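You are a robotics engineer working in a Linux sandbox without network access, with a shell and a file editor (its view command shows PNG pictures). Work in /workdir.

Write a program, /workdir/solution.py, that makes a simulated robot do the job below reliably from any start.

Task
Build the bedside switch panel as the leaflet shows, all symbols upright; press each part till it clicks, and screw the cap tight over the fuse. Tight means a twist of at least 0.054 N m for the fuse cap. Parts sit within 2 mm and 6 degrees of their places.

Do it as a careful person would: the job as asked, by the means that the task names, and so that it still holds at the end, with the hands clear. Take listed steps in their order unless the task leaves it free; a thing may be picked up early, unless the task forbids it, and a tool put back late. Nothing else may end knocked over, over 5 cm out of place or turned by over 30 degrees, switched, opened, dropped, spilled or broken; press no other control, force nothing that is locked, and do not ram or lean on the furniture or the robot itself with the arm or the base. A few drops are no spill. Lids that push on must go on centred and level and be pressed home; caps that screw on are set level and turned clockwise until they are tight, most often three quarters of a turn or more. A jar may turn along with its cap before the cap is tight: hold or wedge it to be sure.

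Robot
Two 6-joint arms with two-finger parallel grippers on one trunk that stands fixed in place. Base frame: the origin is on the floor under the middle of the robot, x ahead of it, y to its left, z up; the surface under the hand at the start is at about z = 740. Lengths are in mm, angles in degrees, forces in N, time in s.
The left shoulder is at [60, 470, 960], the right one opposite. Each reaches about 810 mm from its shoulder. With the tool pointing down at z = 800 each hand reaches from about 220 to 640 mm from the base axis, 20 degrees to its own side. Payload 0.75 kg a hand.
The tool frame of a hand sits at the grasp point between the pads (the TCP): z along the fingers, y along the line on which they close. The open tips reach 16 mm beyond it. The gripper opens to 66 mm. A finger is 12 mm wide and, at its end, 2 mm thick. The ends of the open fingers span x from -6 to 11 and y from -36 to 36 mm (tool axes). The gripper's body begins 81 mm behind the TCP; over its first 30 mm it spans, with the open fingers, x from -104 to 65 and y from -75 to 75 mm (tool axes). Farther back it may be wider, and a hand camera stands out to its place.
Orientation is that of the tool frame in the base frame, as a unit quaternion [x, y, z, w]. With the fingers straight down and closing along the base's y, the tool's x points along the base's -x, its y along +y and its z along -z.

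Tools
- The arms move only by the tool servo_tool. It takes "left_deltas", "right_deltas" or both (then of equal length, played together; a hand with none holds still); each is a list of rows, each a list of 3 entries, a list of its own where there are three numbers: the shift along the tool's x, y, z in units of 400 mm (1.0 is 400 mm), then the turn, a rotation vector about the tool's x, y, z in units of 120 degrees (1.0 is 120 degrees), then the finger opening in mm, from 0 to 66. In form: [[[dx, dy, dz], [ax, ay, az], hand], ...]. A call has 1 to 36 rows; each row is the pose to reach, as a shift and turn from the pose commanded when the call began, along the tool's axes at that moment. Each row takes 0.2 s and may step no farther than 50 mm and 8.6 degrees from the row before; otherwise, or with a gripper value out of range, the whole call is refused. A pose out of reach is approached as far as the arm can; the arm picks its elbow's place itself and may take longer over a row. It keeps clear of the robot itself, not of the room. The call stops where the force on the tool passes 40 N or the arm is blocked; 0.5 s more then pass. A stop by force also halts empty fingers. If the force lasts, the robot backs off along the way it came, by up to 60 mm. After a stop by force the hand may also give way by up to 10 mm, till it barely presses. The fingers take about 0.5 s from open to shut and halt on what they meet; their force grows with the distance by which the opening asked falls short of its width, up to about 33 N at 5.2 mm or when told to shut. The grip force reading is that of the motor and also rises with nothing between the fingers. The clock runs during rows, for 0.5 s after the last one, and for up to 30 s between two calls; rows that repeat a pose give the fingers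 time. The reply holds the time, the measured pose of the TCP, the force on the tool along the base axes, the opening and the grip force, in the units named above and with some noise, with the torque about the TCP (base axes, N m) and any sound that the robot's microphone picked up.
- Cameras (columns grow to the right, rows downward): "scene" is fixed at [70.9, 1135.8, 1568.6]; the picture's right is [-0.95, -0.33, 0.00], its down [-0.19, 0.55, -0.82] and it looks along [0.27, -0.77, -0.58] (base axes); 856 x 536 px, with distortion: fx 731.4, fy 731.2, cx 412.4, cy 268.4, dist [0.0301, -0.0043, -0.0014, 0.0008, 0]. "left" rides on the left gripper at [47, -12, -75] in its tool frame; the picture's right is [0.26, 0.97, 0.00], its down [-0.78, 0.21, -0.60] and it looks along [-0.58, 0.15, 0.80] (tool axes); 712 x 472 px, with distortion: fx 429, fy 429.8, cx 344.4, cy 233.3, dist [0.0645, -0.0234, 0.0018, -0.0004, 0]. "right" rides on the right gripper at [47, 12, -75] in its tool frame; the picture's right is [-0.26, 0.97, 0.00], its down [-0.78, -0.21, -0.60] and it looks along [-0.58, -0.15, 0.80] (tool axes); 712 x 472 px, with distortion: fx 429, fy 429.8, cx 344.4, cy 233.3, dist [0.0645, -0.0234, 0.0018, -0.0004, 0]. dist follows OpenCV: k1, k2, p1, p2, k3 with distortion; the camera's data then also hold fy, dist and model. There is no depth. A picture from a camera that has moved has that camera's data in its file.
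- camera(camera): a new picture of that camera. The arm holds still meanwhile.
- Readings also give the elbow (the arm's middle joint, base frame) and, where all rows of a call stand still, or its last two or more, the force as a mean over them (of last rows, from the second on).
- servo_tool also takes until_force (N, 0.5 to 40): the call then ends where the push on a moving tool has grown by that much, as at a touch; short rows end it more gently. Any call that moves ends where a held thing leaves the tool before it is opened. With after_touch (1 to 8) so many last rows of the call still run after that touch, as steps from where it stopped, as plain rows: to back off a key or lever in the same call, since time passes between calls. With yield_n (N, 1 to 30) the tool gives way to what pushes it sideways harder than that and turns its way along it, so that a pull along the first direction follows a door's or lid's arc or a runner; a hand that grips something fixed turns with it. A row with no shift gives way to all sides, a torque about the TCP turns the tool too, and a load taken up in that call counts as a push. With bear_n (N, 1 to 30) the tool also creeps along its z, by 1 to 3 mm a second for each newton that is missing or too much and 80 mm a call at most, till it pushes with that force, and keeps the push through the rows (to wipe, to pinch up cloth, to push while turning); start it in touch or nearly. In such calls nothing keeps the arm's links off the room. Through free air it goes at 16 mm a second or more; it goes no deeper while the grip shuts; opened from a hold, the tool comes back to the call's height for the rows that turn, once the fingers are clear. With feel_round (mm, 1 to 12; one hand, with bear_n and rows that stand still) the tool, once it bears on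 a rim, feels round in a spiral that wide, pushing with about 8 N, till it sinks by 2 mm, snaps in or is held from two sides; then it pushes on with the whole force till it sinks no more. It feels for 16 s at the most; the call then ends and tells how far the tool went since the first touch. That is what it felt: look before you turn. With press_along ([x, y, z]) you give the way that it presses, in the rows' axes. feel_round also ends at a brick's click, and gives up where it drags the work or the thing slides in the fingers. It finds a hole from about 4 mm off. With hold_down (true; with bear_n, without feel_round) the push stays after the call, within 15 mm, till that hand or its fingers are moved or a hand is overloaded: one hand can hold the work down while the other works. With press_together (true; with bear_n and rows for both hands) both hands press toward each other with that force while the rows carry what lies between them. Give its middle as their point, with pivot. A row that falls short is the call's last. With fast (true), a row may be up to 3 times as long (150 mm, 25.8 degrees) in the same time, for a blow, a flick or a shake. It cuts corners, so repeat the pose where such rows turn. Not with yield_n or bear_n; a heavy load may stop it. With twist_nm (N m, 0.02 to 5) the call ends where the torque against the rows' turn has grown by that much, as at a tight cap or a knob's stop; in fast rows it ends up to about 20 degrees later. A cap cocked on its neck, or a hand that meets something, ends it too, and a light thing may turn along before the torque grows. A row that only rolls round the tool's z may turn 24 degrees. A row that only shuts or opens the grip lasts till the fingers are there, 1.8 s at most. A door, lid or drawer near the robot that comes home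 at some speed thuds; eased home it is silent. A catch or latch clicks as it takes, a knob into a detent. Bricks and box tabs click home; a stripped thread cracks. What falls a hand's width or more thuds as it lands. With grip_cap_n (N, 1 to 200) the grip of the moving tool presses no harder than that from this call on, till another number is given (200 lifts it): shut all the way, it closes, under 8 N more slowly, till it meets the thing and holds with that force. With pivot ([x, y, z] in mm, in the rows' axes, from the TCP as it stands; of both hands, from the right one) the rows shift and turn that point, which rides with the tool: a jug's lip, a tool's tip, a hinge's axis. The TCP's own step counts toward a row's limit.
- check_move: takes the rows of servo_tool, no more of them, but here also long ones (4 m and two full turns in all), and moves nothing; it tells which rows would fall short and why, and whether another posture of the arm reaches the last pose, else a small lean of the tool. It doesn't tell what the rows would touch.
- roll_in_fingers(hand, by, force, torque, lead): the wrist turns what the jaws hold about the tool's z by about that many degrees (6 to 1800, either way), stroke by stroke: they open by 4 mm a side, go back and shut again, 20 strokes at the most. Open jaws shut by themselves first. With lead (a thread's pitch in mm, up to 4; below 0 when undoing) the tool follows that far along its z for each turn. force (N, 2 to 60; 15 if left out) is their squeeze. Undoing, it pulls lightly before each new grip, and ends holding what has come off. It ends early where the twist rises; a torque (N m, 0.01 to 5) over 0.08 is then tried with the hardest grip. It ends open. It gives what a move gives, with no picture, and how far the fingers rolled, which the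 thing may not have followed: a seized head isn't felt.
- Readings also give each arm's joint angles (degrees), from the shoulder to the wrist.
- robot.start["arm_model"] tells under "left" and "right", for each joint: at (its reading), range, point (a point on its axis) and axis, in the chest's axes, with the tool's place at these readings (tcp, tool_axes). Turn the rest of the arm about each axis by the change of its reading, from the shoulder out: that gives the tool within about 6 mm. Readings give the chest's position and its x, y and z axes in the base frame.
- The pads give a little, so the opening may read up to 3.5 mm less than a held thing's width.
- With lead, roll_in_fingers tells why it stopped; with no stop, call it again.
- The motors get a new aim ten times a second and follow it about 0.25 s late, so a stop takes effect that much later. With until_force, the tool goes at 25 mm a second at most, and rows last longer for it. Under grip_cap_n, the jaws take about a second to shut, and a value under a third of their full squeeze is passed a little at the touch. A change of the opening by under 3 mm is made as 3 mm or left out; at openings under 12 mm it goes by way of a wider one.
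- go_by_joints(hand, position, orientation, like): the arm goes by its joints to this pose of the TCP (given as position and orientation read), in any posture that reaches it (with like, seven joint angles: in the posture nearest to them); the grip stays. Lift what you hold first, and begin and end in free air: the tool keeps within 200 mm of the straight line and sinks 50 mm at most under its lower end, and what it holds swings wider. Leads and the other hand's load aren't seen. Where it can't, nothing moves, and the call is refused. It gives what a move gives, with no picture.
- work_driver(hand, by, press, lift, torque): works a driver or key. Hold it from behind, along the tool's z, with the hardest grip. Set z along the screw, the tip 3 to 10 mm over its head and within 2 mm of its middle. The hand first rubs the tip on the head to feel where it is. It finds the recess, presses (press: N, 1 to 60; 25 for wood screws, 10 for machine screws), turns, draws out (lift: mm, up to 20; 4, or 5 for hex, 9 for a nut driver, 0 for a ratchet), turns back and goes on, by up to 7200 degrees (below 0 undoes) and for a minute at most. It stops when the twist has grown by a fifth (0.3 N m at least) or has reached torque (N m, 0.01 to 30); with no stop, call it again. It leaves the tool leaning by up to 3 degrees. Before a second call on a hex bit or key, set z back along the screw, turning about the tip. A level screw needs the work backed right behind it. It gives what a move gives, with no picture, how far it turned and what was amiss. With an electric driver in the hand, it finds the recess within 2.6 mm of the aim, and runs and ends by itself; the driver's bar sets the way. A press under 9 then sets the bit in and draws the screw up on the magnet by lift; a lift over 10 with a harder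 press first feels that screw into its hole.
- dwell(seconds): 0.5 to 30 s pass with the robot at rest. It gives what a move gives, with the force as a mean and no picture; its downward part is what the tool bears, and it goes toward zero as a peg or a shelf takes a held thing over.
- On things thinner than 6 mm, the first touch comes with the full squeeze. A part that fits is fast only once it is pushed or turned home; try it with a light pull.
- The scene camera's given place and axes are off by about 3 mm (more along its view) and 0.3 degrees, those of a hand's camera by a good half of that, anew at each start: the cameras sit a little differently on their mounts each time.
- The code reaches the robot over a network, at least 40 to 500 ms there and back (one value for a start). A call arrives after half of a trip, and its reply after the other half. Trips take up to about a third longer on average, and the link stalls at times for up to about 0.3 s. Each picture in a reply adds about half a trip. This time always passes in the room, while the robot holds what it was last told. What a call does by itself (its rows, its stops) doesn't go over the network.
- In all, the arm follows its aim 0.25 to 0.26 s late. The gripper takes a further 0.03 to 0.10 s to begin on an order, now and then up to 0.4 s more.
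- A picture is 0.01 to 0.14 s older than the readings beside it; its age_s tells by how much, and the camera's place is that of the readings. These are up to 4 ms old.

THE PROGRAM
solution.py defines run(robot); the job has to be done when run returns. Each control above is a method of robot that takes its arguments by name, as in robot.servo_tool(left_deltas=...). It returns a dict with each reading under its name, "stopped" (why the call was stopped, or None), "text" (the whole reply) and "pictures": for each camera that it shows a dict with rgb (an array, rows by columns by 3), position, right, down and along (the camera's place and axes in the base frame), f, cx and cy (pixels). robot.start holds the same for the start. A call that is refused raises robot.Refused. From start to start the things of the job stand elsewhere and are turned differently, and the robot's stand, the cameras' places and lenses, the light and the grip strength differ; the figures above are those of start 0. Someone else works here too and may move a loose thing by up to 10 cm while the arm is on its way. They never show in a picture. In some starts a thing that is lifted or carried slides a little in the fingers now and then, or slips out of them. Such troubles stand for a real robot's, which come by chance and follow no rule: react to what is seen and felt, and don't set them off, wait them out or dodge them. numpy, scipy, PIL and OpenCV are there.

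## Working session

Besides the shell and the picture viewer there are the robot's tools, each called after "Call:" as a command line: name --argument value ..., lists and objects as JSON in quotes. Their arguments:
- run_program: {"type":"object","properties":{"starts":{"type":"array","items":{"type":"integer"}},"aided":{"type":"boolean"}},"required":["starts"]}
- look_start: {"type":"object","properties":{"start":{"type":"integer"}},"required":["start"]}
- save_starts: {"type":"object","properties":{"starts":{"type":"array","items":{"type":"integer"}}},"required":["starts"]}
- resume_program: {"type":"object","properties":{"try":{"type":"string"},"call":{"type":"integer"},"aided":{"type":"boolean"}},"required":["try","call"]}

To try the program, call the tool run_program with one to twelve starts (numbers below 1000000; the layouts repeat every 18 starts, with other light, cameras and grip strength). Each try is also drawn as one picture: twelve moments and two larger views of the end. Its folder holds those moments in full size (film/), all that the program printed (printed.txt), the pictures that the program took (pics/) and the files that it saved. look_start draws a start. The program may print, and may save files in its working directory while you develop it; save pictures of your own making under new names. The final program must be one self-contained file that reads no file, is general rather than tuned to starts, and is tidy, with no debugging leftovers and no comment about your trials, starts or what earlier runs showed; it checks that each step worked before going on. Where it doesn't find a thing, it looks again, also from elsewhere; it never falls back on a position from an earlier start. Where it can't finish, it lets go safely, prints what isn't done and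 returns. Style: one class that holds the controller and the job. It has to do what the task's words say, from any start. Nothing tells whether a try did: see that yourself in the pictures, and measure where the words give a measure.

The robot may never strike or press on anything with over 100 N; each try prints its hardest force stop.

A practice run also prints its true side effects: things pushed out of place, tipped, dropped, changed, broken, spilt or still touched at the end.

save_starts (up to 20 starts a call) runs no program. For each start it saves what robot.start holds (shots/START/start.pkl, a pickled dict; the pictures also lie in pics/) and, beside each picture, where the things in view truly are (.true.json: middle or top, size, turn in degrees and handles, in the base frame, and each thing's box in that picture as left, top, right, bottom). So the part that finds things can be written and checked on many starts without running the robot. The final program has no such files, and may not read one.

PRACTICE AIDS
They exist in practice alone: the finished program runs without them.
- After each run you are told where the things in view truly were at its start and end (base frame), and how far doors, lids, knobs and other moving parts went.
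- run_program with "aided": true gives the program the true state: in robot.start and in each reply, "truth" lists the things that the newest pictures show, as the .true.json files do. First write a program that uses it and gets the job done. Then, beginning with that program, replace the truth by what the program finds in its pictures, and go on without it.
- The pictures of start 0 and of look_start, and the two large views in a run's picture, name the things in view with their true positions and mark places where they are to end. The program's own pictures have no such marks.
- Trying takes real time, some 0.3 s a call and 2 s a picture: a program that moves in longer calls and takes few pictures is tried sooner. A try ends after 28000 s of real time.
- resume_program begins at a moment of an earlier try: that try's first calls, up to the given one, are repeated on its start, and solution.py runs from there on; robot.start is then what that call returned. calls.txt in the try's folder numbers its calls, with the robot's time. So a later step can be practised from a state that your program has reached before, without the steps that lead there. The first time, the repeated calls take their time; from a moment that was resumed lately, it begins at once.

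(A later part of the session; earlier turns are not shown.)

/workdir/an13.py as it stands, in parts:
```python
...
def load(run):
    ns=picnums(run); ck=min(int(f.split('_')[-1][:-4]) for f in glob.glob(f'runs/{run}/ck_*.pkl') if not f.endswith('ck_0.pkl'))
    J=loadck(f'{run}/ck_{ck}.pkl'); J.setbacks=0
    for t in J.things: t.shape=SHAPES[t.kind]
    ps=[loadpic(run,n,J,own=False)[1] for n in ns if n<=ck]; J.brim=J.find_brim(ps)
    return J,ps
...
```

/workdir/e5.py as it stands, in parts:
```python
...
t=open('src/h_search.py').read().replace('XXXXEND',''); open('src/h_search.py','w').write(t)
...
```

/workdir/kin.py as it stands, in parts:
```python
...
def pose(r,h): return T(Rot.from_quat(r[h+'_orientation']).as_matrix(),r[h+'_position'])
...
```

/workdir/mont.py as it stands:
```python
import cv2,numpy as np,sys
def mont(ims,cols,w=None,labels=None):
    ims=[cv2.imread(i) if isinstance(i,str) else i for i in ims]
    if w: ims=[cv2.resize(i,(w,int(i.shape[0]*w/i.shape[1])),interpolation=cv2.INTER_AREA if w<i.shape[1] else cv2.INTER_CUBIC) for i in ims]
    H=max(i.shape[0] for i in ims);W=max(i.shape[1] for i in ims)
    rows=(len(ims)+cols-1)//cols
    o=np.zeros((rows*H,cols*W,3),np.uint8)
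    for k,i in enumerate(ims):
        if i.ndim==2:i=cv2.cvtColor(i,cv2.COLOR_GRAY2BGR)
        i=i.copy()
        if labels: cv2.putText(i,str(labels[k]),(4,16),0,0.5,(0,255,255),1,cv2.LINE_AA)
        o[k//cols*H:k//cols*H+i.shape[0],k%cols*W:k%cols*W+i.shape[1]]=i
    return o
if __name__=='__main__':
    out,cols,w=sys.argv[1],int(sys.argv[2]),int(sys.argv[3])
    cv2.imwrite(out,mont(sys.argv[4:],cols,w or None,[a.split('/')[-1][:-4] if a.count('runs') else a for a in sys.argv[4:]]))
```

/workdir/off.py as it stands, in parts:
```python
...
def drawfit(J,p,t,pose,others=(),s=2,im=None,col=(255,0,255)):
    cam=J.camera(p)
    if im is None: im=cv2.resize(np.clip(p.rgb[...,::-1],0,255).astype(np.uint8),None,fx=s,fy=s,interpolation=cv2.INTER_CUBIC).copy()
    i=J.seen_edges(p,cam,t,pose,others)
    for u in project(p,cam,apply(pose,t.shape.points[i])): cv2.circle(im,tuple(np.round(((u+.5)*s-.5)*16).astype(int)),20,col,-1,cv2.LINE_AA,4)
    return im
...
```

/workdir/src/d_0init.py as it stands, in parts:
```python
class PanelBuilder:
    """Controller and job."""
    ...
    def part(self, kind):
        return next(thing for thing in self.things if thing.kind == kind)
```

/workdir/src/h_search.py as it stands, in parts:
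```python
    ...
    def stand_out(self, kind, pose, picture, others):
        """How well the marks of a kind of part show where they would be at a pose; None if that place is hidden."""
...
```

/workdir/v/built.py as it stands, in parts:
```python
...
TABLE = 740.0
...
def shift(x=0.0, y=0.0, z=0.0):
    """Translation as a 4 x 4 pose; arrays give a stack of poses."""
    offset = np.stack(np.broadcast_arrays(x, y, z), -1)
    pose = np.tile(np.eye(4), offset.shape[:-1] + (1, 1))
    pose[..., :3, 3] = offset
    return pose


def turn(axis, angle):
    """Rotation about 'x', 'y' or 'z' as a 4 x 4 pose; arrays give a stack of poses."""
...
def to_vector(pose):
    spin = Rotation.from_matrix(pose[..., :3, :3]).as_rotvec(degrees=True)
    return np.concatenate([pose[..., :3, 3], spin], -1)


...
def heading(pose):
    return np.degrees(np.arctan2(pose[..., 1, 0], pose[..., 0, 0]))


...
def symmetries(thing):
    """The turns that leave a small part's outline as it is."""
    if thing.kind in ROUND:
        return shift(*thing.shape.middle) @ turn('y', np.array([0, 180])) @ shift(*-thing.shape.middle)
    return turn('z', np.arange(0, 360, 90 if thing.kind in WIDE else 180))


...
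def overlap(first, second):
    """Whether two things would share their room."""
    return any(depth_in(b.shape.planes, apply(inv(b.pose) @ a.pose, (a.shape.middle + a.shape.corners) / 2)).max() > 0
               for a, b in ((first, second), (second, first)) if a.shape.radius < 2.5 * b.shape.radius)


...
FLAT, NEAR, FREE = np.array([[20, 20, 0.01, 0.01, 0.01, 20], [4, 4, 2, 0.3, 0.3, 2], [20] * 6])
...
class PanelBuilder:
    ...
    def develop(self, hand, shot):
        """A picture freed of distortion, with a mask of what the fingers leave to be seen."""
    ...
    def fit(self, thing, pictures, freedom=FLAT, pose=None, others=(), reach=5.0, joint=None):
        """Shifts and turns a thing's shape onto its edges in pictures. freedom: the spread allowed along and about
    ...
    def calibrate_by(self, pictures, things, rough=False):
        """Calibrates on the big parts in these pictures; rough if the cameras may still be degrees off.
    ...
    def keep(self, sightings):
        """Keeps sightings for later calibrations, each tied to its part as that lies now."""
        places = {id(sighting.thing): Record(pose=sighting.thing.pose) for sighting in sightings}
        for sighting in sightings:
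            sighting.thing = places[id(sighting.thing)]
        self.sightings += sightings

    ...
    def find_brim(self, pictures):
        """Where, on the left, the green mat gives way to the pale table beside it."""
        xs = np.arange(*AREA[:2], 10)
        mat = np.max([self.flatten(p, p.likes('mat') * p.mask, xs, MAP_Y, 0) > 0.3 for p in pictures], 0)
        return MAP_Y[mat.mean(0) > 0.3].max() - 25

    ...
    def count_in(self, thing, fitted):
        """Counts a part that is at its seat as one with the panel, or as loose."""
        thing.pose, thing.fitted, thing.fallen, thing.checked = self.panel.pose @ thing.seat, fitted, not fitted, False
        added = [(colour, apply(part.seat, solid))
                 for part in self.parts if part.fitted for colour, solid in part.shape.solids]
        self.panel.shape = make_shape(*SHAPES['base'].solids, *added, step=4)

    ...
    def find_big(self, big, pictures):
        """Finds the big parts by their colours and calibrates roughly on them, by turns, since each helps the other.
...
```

View /workdir/v/m.png

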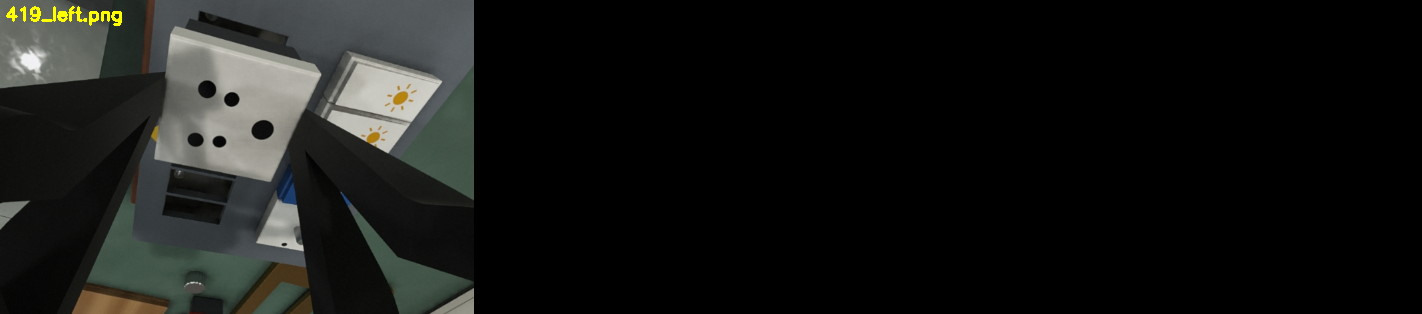

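```bash
cd /workdir && python3 mont.py v/m.png 3 474 $(ls runs/089_start76/pics/*.png | awk -F/ '{n=substr($4,1,3)+0; if(n>=445&&n<=485)print}'); cat runs/089_start76/pics/472_left.json
```

```text
{"position": [309.2, 53.0, 995.2], "right": [0.9648, -0.2616, 0.0293], "down": [-0.2432, -0.8432, 0.4794], "along": [-0.1007, -0.4697, -0.8771], "f": 429.0, "cx": 344.4, "cy": 233.3, "fy": 429.8, "dist": [0.0645, -0.0234, 0.0018, -0.0004, 0], "model": "radial", "age_s": 0.126}
```

View /workdir/v/m.png

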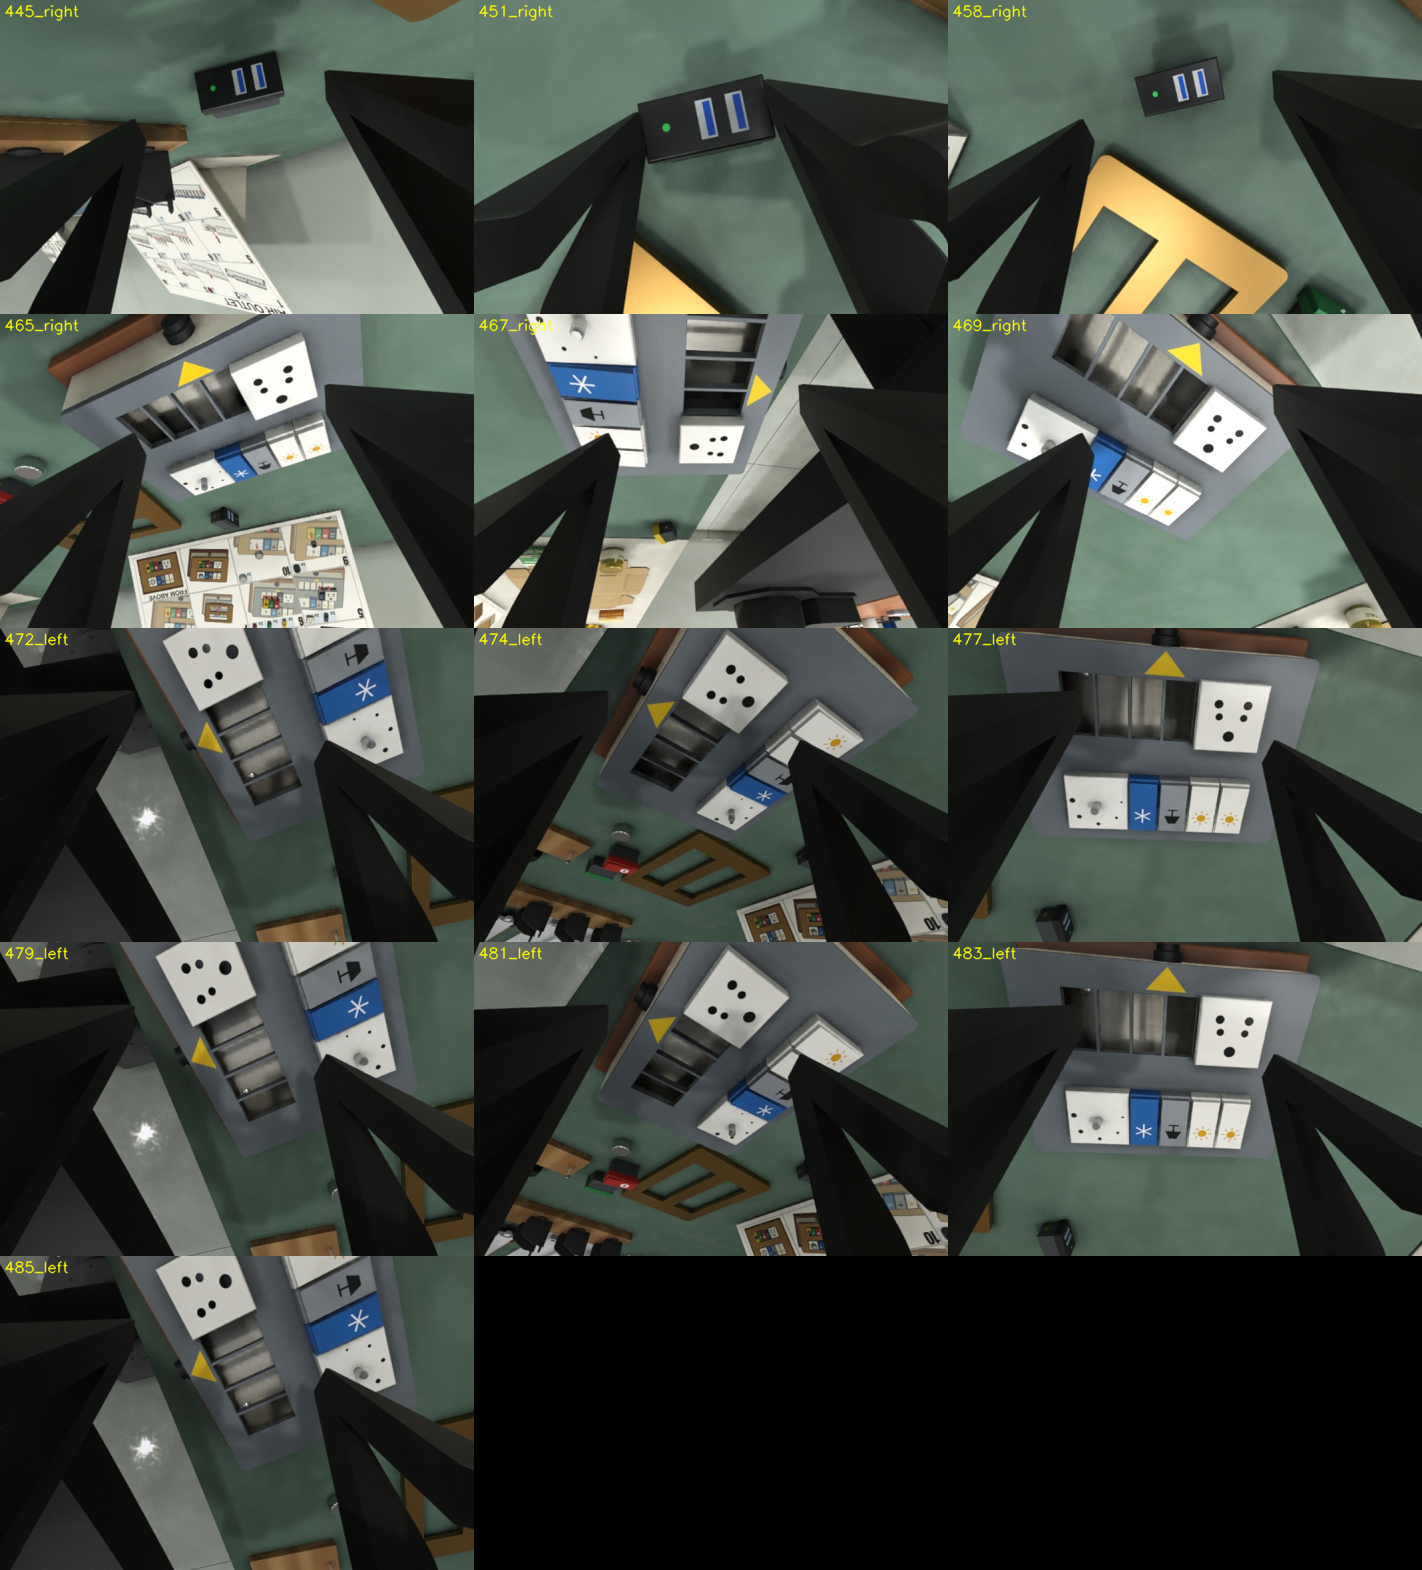

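```bash
cd /workdir && cat src/f_fit.py src/g_calibrate.py
```

```text
    # ------------------------------------------------------------ fitting shapes to edges

    def seen_edges(self, picture, camera, thing, pose, others=()):
        """Indices of the edge points of a thing that nothing known hides from the camera."""
        shape = thing.shape
        ways = unit((inv(pose) @ camera)[:3, 3] - shape.points)
        facing = np.einsum('nfk,nk->nf', shape.faces, ways) > 0.03
        rounded = (shape.faces[:, 0] * shape.faces[:, 1]).sum(-1) > 0.6
        index = np.nonzero((~rounded | (facing[:, 0] != facing[:, 1]))
                           & shows(picture, project(picture, camera, apply(pose, shape.points))))[0]
        for planes, place in [(shape.planes, pose)] + [(other.shape.planes, other.pose) for other in others]:
            move = inv(place) @ pose
            hits = cast(planes, apply(move, shape.points[index]), ways[index] @ move[:3, :3].T, 0.15)
            index = index[np.isinf(hits).all(1)]
        return index

    def match_edges(self, picture, camera, shape, pose, index, reach, hub):
        """For edge points: how a small move of the thing about a hub shifts each across its edge, how far off the
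        picture has that edge (pixels), and how distinct it is there."""
        points = apply(pose, shape.points[index])
        at = project(picture, camera, points)
        along = unit(project(picture, camera, points + 0.1 * shape.along[index] @ pose[:3, :3].T) - at)
        across = along @ [[0, 1], [-1, 0]]
        rates = np.stack([((project(picture, camera, points + 0.01 * axis) - at) * across).sum(-1) / 0.01
                          for axis in (X, Y, Z)], -1)
        rates = np.c_[rates, np.radians(np.cross(points - hub, rates))]
        steps = np.arange(-int(2.5 * reach) - 3, int(2.5 * reach) + 3.1, 0.5)
        profile = sum(sample(picture.rgb, at[:, None] + steps[:, None] * across[:, None] + k * along[:, None])
                      for k in (-2, 0, 2)) / 3
        slope = norm(profile[:, 2:] - profile[:, :-2], axis=-1)
        low, peak, high, steps = slope[:, :-2], slope[:, 1:-1], slope[:, 2:], steps[2:-2]
        merit = (peak > low) * (peak >= high) * peak / (peak + 8) * np.exp(-0.3 * (steps / reach) ** 2)
        best = np.arange(len(at)), merit.argmax(1)
        low, peak, high = low[best], peak[best], high[best]
        offset = steps[best[1]] + np.clip(0.25 * (low - high) / np.minimum(low - 2 * peak + high, -1e-6), -1, 1)
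        return rates, offset, (merit[best] > 0) * peak ** 2 / (peak ** 2 + 36)

    def fit(self, thing, pictures, freedom=FLAT, pose=None, others=(), reach=5.0, joint=None):
        """Shifts and turns a thing's shape onto its edges in pictures. freedom: the spread allowed along and about
        x, y and z, or the axes of a joint on the thing. Gives the pose, the share of edges met, their number and
        the fit's stiffness."""
        pose = start = thing.pose if pose is None else pose
        pivot, axes = (0 * Z, np.eye(3)) if joint is None else (joint[:3, 3], (pose @ joint)[:3, :3])
        axes = np.kron(np.eye(2), axes)
        cameras, stiff = [self.camera(picture) for picture in pictures], axes / np.square(freedom) @ axes.T
        for count, reach in enumerate(np.geomspace(reach, 1, 9)):
            if count in (0, 5):
                seen = [self.seen_edges(p, c, thing, pose, others) for p, c in zip(pictures, cameras)]
            hub = apply(pose, pivot)[0]
            parts = [self.match_edges(p, c, thing.shape, pose, index, reach, hub)
                     for p, c, index in zip(pictures, cameras, seen) if len(index)]
            if not parts:
                return Record(pose=start, share=0.0, count=0, stiff=stiff)
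            rates, offset, weight = (np.concatenate(part) for part in zip(*parts))
            gone = np.r_[hub - apply(start, pivot)[0], to_vector(pose @ inv(start))[3:]]
            step = np.zeros(6)
            for _ in range(4):
                pull = rates.T * weight / (1 + ((offset - rates @ step) / (0.6 * reach)) ** 2) / (2 * reach ** 2)
                step = np.linalg.solve(pull @ rates + stiff, pull @ offset - stiff @ gone)
            pose = shift(*hub) @ from_vector(step) @ shift(*-hub) @ pose
        return Record(pose=pose, share=(weight * (abs(offset) < 1.2)).mean(), count=len(weight), stiff=pull @ rates)

    # ------------------------------------------------------------ calibration

    def sight(self, picture, thing, pose):
        """How a big part lies before a camera, if its edges show that well."""
        fit = self.fit(thing, [picture], FREE, pose, reach=7)
        fit = self.fit(thing, [picture], FREE, fit.pose, reach=2.5)
        if fit.share < 0.5 or fit.count < 0.2 * len(thing.shape.points):
            return []
        spread = 4 * inv(fit.stiff + 1e-3 * np.eye(6)) + np.diag([0.3] * 3 + [0.07] * 3) ** 2
        return [Record(hand=picture.hand, q=picture.q, thing=thing, seen=inv(self.camera(picture)) @ fit.pose,
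                       weight=inv(np.linalg.cholesky(spread)))]

    def calibrate(self, sightings):
        """Sets the arms' errors and the big parts' places so that the sightings agree. Gives each one's misfit."""
        things = list({id(sighting.thing): sighting.thing for sighting in sightings}.values())
        count = 2 * len(ERROR_SPREAD)

        def misfits(values):
            for arm, errors in zip(self.arms.values(), values[:count].reshape(2, -1)):
                arm.errors = errors * ERROR_SPREAD
            for thing, (x, y, yaw) in zip(things, values[count:].reshape(-1, 3)):
                thing.pose = shift(x, y, TABLE) @ turn('z', yaw)
            seen = np.array([self.camera(s) @ s.seen for s in sightings])
            held = np.array([s.thing.pose for s in sightings])
            gaps = np.c_[(seen - held)[:, :3, 3], to_vector(seen @ inv(held))[:, 3:]]
            gaps = np.einsum('nij,nj->ni', [s.weight for s in sightings], gaps)
            sizes = norm(gaps, axis=1, keepdims=True) + 1e-6
            return np.r_[(gaps * np.sqrt(np.log1p((sizes / limit) ** 2)) * limit / sizes).ravel(), values[:count]]

        values = np.concatenate([arm.errors / ERROR_SPREAD for arm in self.arms.values()]
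                                + [[*thing.pose[:2, 3], heading(thing.pose)] for thing in things])
        for limit in (30, 4):
            values = least_squares(misfits, values, method='lm', ftol=1e-3).x
        return norm(misfits(values)[:-count].reshape(-1, 6), axis=1)

    def calibrate_by(self, pictures, things, rough=False):
        """Calibrates on the big parts in these pictures; rough if the cameras may still be degrees off.
        Gives the sightings that agree and their share."""
        sightings = []
        for picture, thing in product(pictures, things):
            if len(self.seen_edges(picture, self.camera(picture), thing, thing.pose)) > 0.2 * len(thing.shape.points):
                poses = [thing.pose]
                if rough:
                    yaws = heading(thing.pose) + np.arange(-9, 10, 3)
                    poses = [pose for _, pose in self.search(thing, [picture], square(centre(thing), 50), yaws=yaws)]
                sightings += self.sight(picture, thing, poses[0]) if poses else []
        if not sightings:
            raise Setback('the big parts are not to be seen')
        misfits = self.calibrate(sightings + self.sightings)
        good = [sighting for sighting, misfit in zip(sightings, misfits) if misfit < 4]
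        return good, len(good) / len(sightings)

    def keep(self, sightings):
        """Keeps sightings for later calibrations, each tied to its part as that lies now."""
        places = {id(sighting.thing): Record(pose=sighting.thing.pose) for sighting in sightings}
        for sighting in sightings:
            sighting.thing = places[id(sighting.thing)]
        self.sightings += sightings
```

```bash
cd /workdir && cat src/h_search.py; sed -n '/def develop/,/def views/p' src/e_look.py
```

```text
    # ------------------------------------------------------------ finding things by their colours

    def flatten(self, picture, image, xs, ys, height):
        """An image that belongs to a picture, as it falls on a level grid."""
        grid = np.array([[0, xs[1] - xs[0], xs[0]], [ys[1] - ys[0], 0, ys[0]], [0, 0, TABLE + height], [0, 0, 1]])
        return cv2.warpPerspective(image, picture.lens @ inv(self.camera(picture))[:3] @ grid, (len(ys), len(xs)),
                                   flags=cv2.INTER_LINEAR | cv2.WARP_INVERSE_MAP)

    def covered(self, picture, things):
        """Mask of the pixels that these things cover."""
        mask, camera = np.zeros_like(picture.mask), self.camera(picture)
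        for thing in things:
            corners = apply(thing.pose, thing.shape.corners)
            if apply(inv(camera), corners)[:, 2].min() > 10:
                cv2.fillConvexPoly(mask, cv2.convexHull(np.int32(project(picture, camera, corners))), 1)
        return mask

    def search(self, thing, pictures, region, others=(), odd=False, yaws=None, aloft=False):
        """Likely poses of a part in a region (x from, x to, y from, y to) as (score, pose), best first.
        odd: it may have fallen; aloft: it lies on the panel."""
        kind, shape = thing.kind, thing.shape
        step = np.clip(shape.radius / 10, 1.2, 4)
        half = int((shape.radius + 10) / step)
        span = np.arange(-half, half + 1) * step
        xs, ys = (np.arange(low + span[0], high - span[0], step) for low, high in (region[:2], region[2:]))
        pictures = [p for p in pictures if self.flatten(p, p.mask, xs[::4], ys[::4], 0).any()]
        masks = [p.mask * (1 - self.covered(p, [o for o in others if o.kind not in FLOORS])) for p in pictures]
        floors = [self.covered(p, [o for o in others if o.kind in FLOORS]) for p in pictures]

        @cache
        def layer(colour, height):
            total, seen = np.full((2, len(xs), len(ys)), 0.01, np.float32) * np.float32([0.3, 1])[:, None, None]
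            for picture, mask, floor in zip(pictures, masks, floors):
                likes = picture.likes(colour)
                if colour == 'mat' and floor.any():
                    likes = np.maximum(likes, floor * np.max([picture.likes(c) for c in ('gold', 'wood', 'slate')], 0))
                likes = self.flatten(picture, mask * likes, xs, ys, height)
                if ys[-1] > self.brim:
                    pale = self.flatten(picture, mask * picture.likes('pale'), xs, ys, height) * (ys > self.brim)
                    likes = np.maximum(likes, pale) if colour == 'mat' else likes * (1 - pale)
                total += likes
                seen += self.flatten(picture, mask, xs, ys, height)
            return total / seen

        def share(group, angle):
            spin = cv2.getRotationMatrix2D((half, half), float(angle), 1)
            return sum(cv2.filter2D(image, -1, cv2.warpAffine(np.float32(spots), spin, spots.shape))
                       for spots, image in group)[half:-half, half:-half]

        found, decks = [], (65,) if self.part('cover').fitted else (20, 45, 58, 68)
        lifts = decks if aloft else (0, 10) if kind in ROUND or odd and kind in MODULES else (0,)
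        for rest, lift in product(rests(thing, odd), lifts):
            heights, solids = top_view(shape, rest, span, span)
            colours, levels = np.array([colour for colour, _ in shape.solids])[solids], np.round(heights / 5) * 5 + lift
            ring = abs(ndimage.distance_transform_edt(heights < 0) * step - 6) < 3.5
            around = 1 - layer(colours[heights == heights.max()][0], levels.max()) if aloft \
                else np.maximum(layer('mat', lift), layer('mat', levels.max()))
            groups = [[(ring / ring.sum(), around)]]
            for colour in set(colours[heights > 0]):
                own = (colours == colour) & (heights > 0)
                spots = [own & (levels == level) for level in set(levels[own])]
                spots = [spot for spot in spots if spot.sum() > 0.15 * own.sum()]
                groups.append([(spot / np.sum(spots), layer(colour, levels[spot][0])) for spot in spots])
            angles = np.arange(0, 360, 4 if shape.radius > 50 else 10) if yaws is None else yaws
            angles = angles[:1] if kind in ROUND and rest[2, 2] > 0.99 else angles
            scores = np.array([np.prod([share(group, angle) + 0.15 for group in groups], 0) for angle in angles])
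            best = scores.max(0) ** (1 / len(groups)) - 0.15
            least = 0.55 if kind == 'cap' else 0.65 if kind == 'fuse' and not aloft else 0.33
            peaks = (best > least) & (best == ndimage.maximum_filter(best, half))
            for i, j in zip(*np.nonzero(peaks)):
                place = shift(xs[half + i], ys[half + j], TABLE + lift) @ turn('z', angles[scores[:, i, j].argmax()])
                trial = Record(shape=shape, pose=place @ rest)
                under = np.array([[*place[:2, 3], TABLE + 7]])
                gap = min((-depth_in(o.shape.planes, apply(inv(o.pose), under))[0] for o in others if o.kind in FLOORS),
                          default=99)
                borne = aloft or gap < (4 if lift else 14 if 0.5 < rest[2, 2] < 0.9 else np.inf)
                if borne and not any(overlap(trial, o) for o in others if o.shape.radius > shape.radius / 2):
                    found.append((best[i, j], trial.pose))
        return sorted(found, key=lambda item: -item[0])

    def others(self, thing, pose=None):
        """The other loose things whose places are known; with a pose, only those near it."""
        return [other for other in self.things if other is not thing and other.pose is not None and not other.fitted
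                and (thing is not self.block or other.kind != 'fuse')
                and (pose is None or norm(centre(other) - pose[:3, 3]) < 40 + thing.shape.radius + other.shape.radius)]

    def ribs(self, pose, pictures):
        """From -1 to 1: how the knob's look speaks for a pose. Its side is striped lengthwise; its ends are plain."""
        lying, votes = abs(pose[2, 2]) < 0.5, []
        angles = np.arctan2(pose[2, 1], pose[2, 0]) + np.linspace(-1, 1, 25) * (0.6 if lying else np.pi)
        rings = [(11, 4), (11, 7), (11, 10)] if lying else [(radius, 15 * (pose[2, 2] > 0)) for radius in (6, 7, 8)]
        points = np.array([prism(radius * np.c_[np.cos(angles), np.sin(angles)], z) for radius, z in rings])
        for picture in pictures:
            pixels = project(picture, self.camera(picture), apply(pose, points))
            if shows(picture, pixels.reshape(-1, 2)).all():
                light = np.log(sample(picture.rgb, pixels).mean(-1) + 6)
                stripes, rest = np.diff(light.mean(0)).std(), np.diff(light - light.mean(0)).std()
                votes.append(np.clip((stripes - 2 * rest) / 0.04 if lying else 0.6 - stripes / 0.12, -1, 1))
        return np.mean(votes) if votes else 0.0

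    def fit_near(self, thing, pictures, pose):
        """Fits a lying thing near a pose; a big one, whose parallel edges can mislead, from several beginnings."""
        others = self.others(thing, pose)
        best = self.fit(thing, pictures, FLAT, pose, others, reach=6)
        for x, y, yaw in sorted(product((0, -9, 9), (0, -9, 9), (0, -6, 6)), key=norm)[1:]:
            if best.share > 0.8 or thing.shape.radius < 50 or len(pictures) > 3:
                break
            fit = self.fit(thing, pictures, FLAT, pose @ shift(x, y) @ turn('z', yaw), others, reach=7)
            best = max(best, fit, key=lambda fit: fit.share * min(fit.count, 100))
        if thing.kind == 'knob':
            best.share += 0.2 * self.ribs(best.pose, pictures)
        return best

    def trials(self, thing, pictures, region, odd=False, slack=0.0):
        """Poses that colours and edges speak for, as (merit, pose), best first; slack lets in poorer ones."""
        trials = []
        for score, pose in self.search(thing, pictures, region, self.others(thing), odd)[:20]:
            if trials and max(merit for merit, _ in trials) > 2 * score + 1.7 + slack:
                break
            fit = self.fit_near(thing, pictures, pose)
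            least = 0.58 - slack / 3 if thing.kind == 'fuse' else min(0.45 - slack / 8, 1.2 - score)
            if fit.count > 10 and fit.share > least:
                trials.append((2 * score + 2 * fit.share * fit.count / (fit.count + 30), fit.pose))
        return sorted(trials, key=lambda trial: -trial[0])

    def find(self, thing, pictures, region, odd=False):
        """Gives a thing its likeliest pose in a region. False if none is good enough."""
        if thing.kind == 'fuse' and not thing.fallen:
            return self.find(self.block, pictures, np.add(region, (-50, 50, -50, 50))) and self.find_fuse(pictures)
        trials = self.trials(thing, pictures, region, odd)
        if not trials:
            return False
        last, thing.pose = thing.pose, trials[0][1]
        if thing.known and last is not None:
            twins = thing.pose @ symmetries(thing)
            probes = [[0, 0], [0 if thing.kind in ROUND else 20, 0], [0, 20], [1, 1]]
            gaps = norm((twins - last) @ probes, axis=1).max(1)
            thing.pose, thing.known = twins[gaps.argmin()], gaps.min() < 8
        else:
            thing.known = False
        return True

    def share_out(self, pictures):
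        """Finds all the modules that are not yet fitted, each at a place of its own."""
        things = [thing for thing in self.parts if thing.kind in MODULES and not thing.fitted]
        for thing in things:
            thing.pose, thing.known, thing.checked = None, False, False
        trials = [(merit, row, pose) for row, thing in enumerate(things)
                  for merit, pose in self.trials(thing, pictures, AREA, thing.fallen, 0.6)]
        places, poses, merits = [], {}, np.zeros((len(things), len(trials)))
        for merit, row, pose in sorted(trials, key=lambda trial: -trial[0]):
            places.append(apply(pose, things[row].shape.middle)[0])
            column = (norm(np.subtract(places, places[-1]), axis=1) < 27).argmax()
            if not merits[row, column]:
                merits[row, column], poses[row, column] = merit, pose
        for row, column in zip(*linear_sum_assignment(merits, maximize=True)):
            things[row].pose = poses.get((row, column))

    def find_fuse(self, pictures):
        """Tells at which end of its block the fuse stands."""
        fuse = self.part('fuse')
        fit = max((self.fit(fuse, pictures, FLAT * [0.03, 0.03, 1, 1, 1, 0.001], self.block.pose @ shift(0, y, 4),
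                            [self.block], reach=3) for y in (-44, 44)), key=lambda fit: fit.share * (fit.count > 10))
        if fit.share > 0.22:
            fuse.pose = fit.pose
        return fit.share > 0.22

    def stand_out(self, kind, pose, picture, others):
        """How well the marks of a kind of part show where they would be at a pose; None if that place is hidden."""
        (way, size, places), camera, tone = MARKS[kind], self.camera(picture), np.float32(picture.tone)
        places, colour = np.array(places), SHAPES[kind].solids[-1][0]
        spot = box(np.linspace(-5, 5, 11), np.linspace(-3, 3, 9), [0]) if way is PATTERN \
            else prism([*circle(0.45 * size), *circle(0.85 * size)], 0)
        face = prism([*circle(5.5), *circle(7.5)], 0) if kind in ROUND \
            else box(np.linspace(-7, 7, 5), np.linspace(-18, 18, 13), places[:1, 2])
        face, marks = apply(pose, face), apply(pose, np.vstack(places[:, None] + spot))
        facing = unit(camera[:3, 3] - pose[:3, 3]) @ pose[:3, 2] * (-1 if kind in ROUND else 1)
        hidden = any(hides(other, marks, camera[:3, 3]).any() or hides(other, face, camera[:3, 3]).mean() > 0.3
                     for other in others)
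        face, marks = project(picture, camera, face), project(picture, camera, marks)
        if facing < 0.4 or hidden or not shows(picture, marks).all():
            return None
        plain, marks = np.median(sample(tone, face[None])[0, shows(picture, face)], 0), sample(tone, marks[None])[0]
        if kind in MODULES and likeness(np.r_[plain[:2], TONES[colour][3]], colour) < 0.03:
            return 0.0
        if way is PATTERN:
            return 3 * norm(marks - (spot + Z) @ np.linalg.lstsq(spot + Z, marks, rcond=None)[0], axis=1).mean()
        return (marks.mean(0) - plain) @ way

    def read_face(self, thing, picture):
        """Tells by its marks which part a thing is and which way round it lies. False if they don't show.
        A reading that goes against an earlier one has to be borne out by another."""
        alike = next(group for group in (NARROW, WIDE, [thing.kind]) if thing.kind in group)
        flips, others = symmetries(thing), [other for other in self.others(thing, thing.pose) if other.kind in SMALL]
        twins = sorted((part for part in self.parts if part.kind in alike and not part.fitted or part is thing),
                       key=lambda part: (part is not thing, part.known))
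        readings = [(self.stand_out(twin.kind, pose, picture, others), twin, pose)
                    for twin, pose in product(twins, thing.pose @ flips)]
        readings = [reading for reading in readings if reading[0] is not None]
        if not readings:
            return False
        value, twin, pose = max(readings, key=lambda reading: reading[0])
        if thing.kind in ROUND:
            thing.pose, thing.known = pose if value > 0.1 + 0.2 * abs(pose[2, 2]) else pose @ flips[1], True
        elif value > max(0.3, 2 * max((v for v, t, p in readings if t is twin and p is not pose), default=np.inf)):
            sure = not (thing.known or twin.known) or twin is thing and apart(pose, thing.pose)[1] < 1
            thing.pose, thing.known, thing.checked = twin.pose, twin.known and sure, twin.checked
            twin.pose, twin.known, twin.checked = pose, sure, True
        else:
            return False
        return True

    def develop(self, hand, shot):
        """A picture freed of distortion, with a mask of what the fingers leave to be seen."""
        lens = np.array([[shot['f'], 0, shot['cx']], [0, shot['fy'], shot['cy']], [0, 0, 1]])
        rgb = cv2.undistort(np.float32(shot['rgb']) + 1, lens, np.array(shot['dist']))
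        tone = np.float16(tones(rgb))
        picture = Record(hand=hand, lens=lens, rgb=np.uint8(blur(rgb, 0.6) * 0.996), tone=tone)
        packed = cache(lambda colour: cv2.dilate(np.uint8(255 * likeness(np.float32(tone), colour)), np.ones((3, 3))))
        picture.likes = lambda colour: packed(colour) / np.float32(255)
        picture.mask = cv2.erode(np.float32(rgb[..., 0] > 0.99), np.ones((9, 9)), borderValue=0)
        arm = self.arms[hand]
        picture.q = inverse(hand, given_camera(shot) @ inv(arm.mount))
        for solid, side in product(FINGER, (-1, 1)):
            corners = project(picture, arm.mount @ from_vector(arm.errors[12:]),
                              (solid + arm.width / 2 * Y) * [1, side, 1])
            cv2.fillConvexPoly(picture.mask, cv2.convexHull(np.int32(corners)), 0)
        if not arm.held:
            picture.mask = cv2.erode(picture.mask, np.ones((21, 21)))
        return picture

    def look(self, hand, point, distance, bearing=None, lean=-10):
        """A picture of a point from about this distance, bearing and lean; None if the arm can't take one."""
        arm = self.arms[hand]
        bearings, leans = (grid.ravel() for grid in np.meshgrid(np.arange(0, 360, 15), np.arange(-30, 31, 10)))
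        sight = apply(arm.mount, np.array([0, -0.25, 0.97]) * distance)[0]
        poses = tool_at(point, bearings, leans) @ shift(*(TIP * Z - sight))
        cost = self.effort(hand, poses, 66, self.terrain(), 20) + abs(leans - lean) / 30
        cost += abs(self.angles(hand, poses) - arm.q).sum(-1) / 300 if bearing is None \
            else abs(wrap(bearings - bearing)) / 40
        if not np.isfinite(cost).any():
            return None
        self.travel(hand, poses[np.nanargmin(cost)], 66)
        picture = self.snap(hand)
        if arm.held:
            picture.mask *= 1 - self.covered(picture, [arm.held])
        return picture

    def survey(self, hand, skew=0):
        """Pictures of a hand's half of the table."""
        side = SIDE[hand]
        pictures = [self.look(hand, [x, side * y, TABLE], 340, 180 + side * (skew - (470 - y) / 12)) for x, y in SURVEY]
        return [picture for picture in pictures if picture]

    def views(self, hand, point, distance, turns):
```

```bash
cd /workdir && cat src/d_0init.py | head -70; cat > an63.py <<'E'
from off import *
def finalpic(J,run,n):
    f=glob.glob(W+f'runs/{run}/pics/{n:03d}_*.png')[0]; hand=f.split('_')[-1][:-4]
    shot=json.load(open(f[:-3]+'json')); shot['rgb']=cv2.imread(f)[...,::-1]
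    p=J.develop(hand,shot); p.n=n; return p
def fresh(run,i):
    start=pickle.load(open(W+f'shots/{i}/start.pkl','rb')); return PanelBuilder(Record(start=start))
if __name__=='__main__':
    run='089_start76'
    J=fresh(run,76)
    for a in J.arms.values(): a.width=66
    ns=sorted(int(f.split('/')[-1][:3]) for f in glob.glob(W+f'runs/{run}/pics/*.png') if 'scene' not in f)
    first=[finalpic(J,run,n) for n in ns[2:] if n<75]
    print([p.n for p in first],[p.hand[0] for p in first])
    big=[J.panel,J.part('frame'),J.part('cover')]
    J.find_big(big,first)
    for _ in range(2): good,share=J.calibrate_by(first,big)
    print(share,[t.pose[:3,3] for t in big]); J.keep(good)
    J.brim=J.find_brim(first)
    pickle.dump({h:a.errors for h,a in J.arms.items()},open('v/e76.pkl','wb'))
E

```

```text
class PanelBuilder:
    """Controller and job."""

    def __init__(self, robot):
        self.robot, self.random = robot, np.random.default_rng(0)
        self.snaps = self.pops = 0  # how often a part was heard to click home and to spring loose
        self.arms = {hand: Record(errors=0 * ERROR_SPREAD, opening=66.0, held=None, parked=False, barred=[], missed=[])
                     for hand in SIDE}
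        self.note(robot.start)
        for hand, arm in self.arms.items():
            arm.mount = inv(arm.read) @ given_camera(robot.start['pictures'][hand])
            self.lose_aim(hand)
        self.panel, self.block = new_thing('base'), new_thing('block')
        self.parts = [new_thing(kind, seat) for kind, seat in LEAFLET]
        self.things = [self.panel, self.block, *self.parts]
        self.clutter = stamp([]) + 80  # how high unknown things may stand
        self.mat = stamp([]) > 0  # where things may be put down
        self.brim = np.inf  # the y from which on the table may be pale
        self.lane = stamp([]) > 0  # what has to stay free for the base to pass
        self.sightings = []  # of big parts, on which the arms are calibrated
        self.moored = False  # whether the base has come to where it is worked on
        self.setbacks = 0  # in the present step; the more there were, the more its plans vary
        self.blocked = None  # a part for which no grip was free
        self.seen = None  # the panel's pose as the working arm last saw it, that arm's errors included
        self.berth = None  # where the panel is to go, till it is there

    def part(self, kind):
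        return next(thing for thing in self.things if thing.kind == kind)
```

Call:
save_starts --starts '[76]'

```text
shots/76: start.pkl, pics/000_scene.true.json, pics/000_right.true.json, pics/000_left.true.json
```

```bash
cd /workdir && time python3 an63.py && cat > an64.py <<'E'
from an63 import *
run='089_start76'
J=fresh(run,76); J.brim=600
for h,e in pickle.load(open('v/e76.pkl','rb')).items(): J.arms[h].errors=e; J.arms[h].width=66
P={n:finalpic(J,run,n) for n in (465,467,469,472,474,477,479,481,483)}
J.panel.pose=shift(349,1,TABLE)@turn('z',-80)
for t in J.parts[:7]: J.count_in(t,True)
best=max((J.fit(J.panel,[P[465],P[467],P[469]],FLAT,shift(x,y)@J.panel.pose,reach=8) for x in(-8,0,8) for y in(-8,0,8)),key=lambda f:f.share)
J.panel.pose=best.pose; print(best.share,best.pose[:3,3],heading(best.pose))
ch=J.part('charger'); ch.fallen=True
guess=J.panel.pose@ch.seat
for ns in ((465,467,469),):
    pics=[P[n] for n in ns]
    poses=[guess]+[guess @ shift(z=z) @ turn(axis, tilt) for z, axis, tilt in product((8, 16), 'xy', (-12, 12))]
    fits=[J.fit(ch,pics,FREE,p,[J.panel],reach=10) for p in poses]
    fits=[J.fit(ch,pics,FREE,f.pose,[J.panel]) for f in fits]
    for f in fits: print(round(f.share,2),f.count,to_vector(inv(guess)@f.pose),overlap(Record(shape=ch.shape,pose=f.pose),J.panel),[J.stand_out('charger',f.pose@s,p,[]) for p in pics for s in symmetries(ch)])
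    f=max(fits,key=lambda f:f.share)
    cv2.imwrite('v/m.png',mont([drawfit(J,p,ch,f.pose,[J.panel],s=1) for p in pics],2))
E
python3 an64.py
```

```text
[3, 6, 8, 10, 13, 15, 17, 20, 22, 24, 27, 31, 33, 35, 38, 40, 42, 44, 47, 49, 51, 54, 57, 59, 61, 64, 66, 70, 73] ['r', 'r', 'r', 'r', 'r', 'r', 'r', 'r', 'r', 'r', 'r', 'l', 'l', 'l', 'l', 'l', 'l', 'l', 'l', 'l', 'l', 'l', 'l', 'l', 'l', 'l', 'l', 'r', 'r']
1.0 [array([547.59,  -4.82, 740.  ]), array([511.  , 231.98, 740.  ]), array([ 532.17, -244.37,  740.  ])]
0.5268032 [344.82   3.8  740.01] -79.82314263257224
0.43 183 [-9.44 -6.45 -3.45 -9.41 16.79 -3.92] False [np.float64(0.007135123014450073), np.float64(0.03571488708257675), np.float64(-0.06593504548072815), np.float64(0.04212561249732971), np.float64(-0.0395311564207077), np.float64(0.020414315164089203)]
0.52 270 [-3.96 -1.65  0.44 -1.66  6.01  0.25] False [np.float64(0.2740372270345688), np.float64(-0.05422362685203552), np.float64(0.035203009843826294), np.float64(0.02413076162338257), np.float64(-0.058491021394729614), np.float64(0.005642451345920563)]
0.53 263 [-0.03 -1.45  2.17 -0.43 -1.51 -0.08] False [np.float64(0.19430726766586304), np.float64(-0.17013724520802498), np.float64(0.0310041680932045), np.float64(0.05289322882890701), np.float64(-0.03937651589512825), np.float64(-0.002017490565776825)]
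0.34 308 [-0.22 -0.74 14.77  2.98 -5.37 -0.45] False [np.float64(0.02205495536327362), np.float64(-0.3430779129266739), np.float64(-0.00017282366752624512), np.float64(0.030798085033893585), np.float64(0.008798561990261078), np.float64(-0.12381485849618912)]
0.48 197 [-14.32  -2.62   2.87  -3.66  30.25   1.71] True [np.float64(0.26550914347171783), np.float64(-0.02668086066842079), np.float64(0.060734041035175323), np.float64(0.06341857463121414), np.float64(-0.048747483640909195), np.float64(0.0038498416543006897)]
0.32 290 [ 1.61 -0.9  13.77 -9.92 -8.1  -2.13] False [np.float64(0.014947906136512756), np.float64(-0.18302413076162338), np.float64(-0.045846350491046906), np.float64(0.0135587677359581), np.float64(0.11069436371326447), np.float64(-0.11052464693784714)]
0.29 294 [ 0.86  0.92 13.74 12.13 -6.99  1.12] False [np.float64(0.05009780824184418), np.float64(-0.3291095495223999), np.float64(-0.0014199614524841309), np.float64(-0.001825086772441864), np.float64(0.0416208878159523), np.float64(0.011136643588542938)]
0.35 290 [  0.55  -1.04  14.47   1.1  -13.88  -1.26] False [np.float64(0.06315596401691437), np.float64(-0.34144122898578644), np.float64(-0.0032583698630332947), np.float64(0.03995179384946823), np.float64(0.0008294284343719482), np.float64(-0.038007862865924835)]
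0.34 332 [-1.87  0.34 22.65  8.52 20.7  -0.95] False [np.float64(0.033839285373687744), np.float64(-0.37546585500240326), np.float64(-0.04908178746700287), np.float64(0.1149635910987854), np.float64(0.23498059809207916), np.float64(-0.06091945990920067)]
real	0m54.321s
user	0m54.026s
sys	0m0.652s
```

```bash
cd /workdir && grep -h -i "aloft" runs/0[5-8]*/log.txt | grep -v -E "frame|cover" | cut -c1-170 | tail -30; grep -n "aloft" devwrap.py
```

```text
#649   aloft holder True 0.94/216 off [2.1 -0.6 2.4 -0.1 -3.5 -0.2] | true holder d=[2.2 -3.1 0.9] y-90 t0 z778.0
#576   aloft socket True 0.85/325 off [-9.5 -1.1 13.5 0.2 29.4 0.0] | true socket d=[-1.4 2.1 -0.5] y-90 t30 z779.0
#482   aloft socket False 0.38/157 off  
#612   aloft socket False 0.52/230 off  
#818   aloft socket False 0.00/0 off  
#472   aloft socket True 0.68/442 off [-9.5 -1.7 13.3 0.3 29.2 -0.1] | true socket d=[1.3 3.0 -0.7] y-89 t29 z779.0
#504   aloft socket True 0.25/361 off [0.0 -6.6 14.0 -29.0 -0.2 0.2] | true socket d=[-4.1 -0.3 0.1] y-96 t29 z779.0
#539   aloft socket True 0.34/791 off [63.8 10.9 41.1 82.5 -14.8 -16.4] | true socket d=[-3.4 -1.1 -0.6] y-116 t83 z795.0
#573   aloft socket False 0.52/147 off  
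#696   aloft fuse True 0.66/49 off [1.8 46.4 9.5 112.8 -63.2 119.2] | true fuse d=[5.0 2.5 0.1] y-35 t90 z804.0
#695   aloft fuse False 0.79/89 off  
#716   aloft fuse False 0.56/70 off  
#740   aloft fuse False 0.66/90 off  
#696   aloft fuse True 0.52/419 off [-37.7 31.7 6.0 0.1 -0.5 90.7] | true fuse d=[4.3 3.1 0.1] y-121 t0 z804.0
#740   aloft cap True 0.40/262 off [0.8 15.1 -0.2 1.4 -0.9 84.5] | true cap d=[5.3 2.8 -0.4] y-26 t0 z808.0
#763   aloft cap True 0.38/253 off [-60.4 36.3 -4.0 2.0 -1.2 98.3] | true cap d=[4.6 2.8 -0.2] y55 t0 z804.0
#935   aloft knob False 0.40/551 off  
#989   aloft knob True 0.35/164 off [-65.3 -29.5 8.1 83.1 -71.4 80.2] | true knob d=[4.1 3.5 -0.2] y102 t83 z799.0
66:    def find_aloft(s,t,hand,guess):
67:        t0=time.time(); r=super().find_aloft(t,hand,guess); LOG('  aloft',t.kind,bool(r),'%.2f/%d'%(s.lastfit.share,s.lastfit.count),'off',to_vector(inv(s.panel.pose@t.seat)@t.pose) if r else '',s.tr(t)); return r
```

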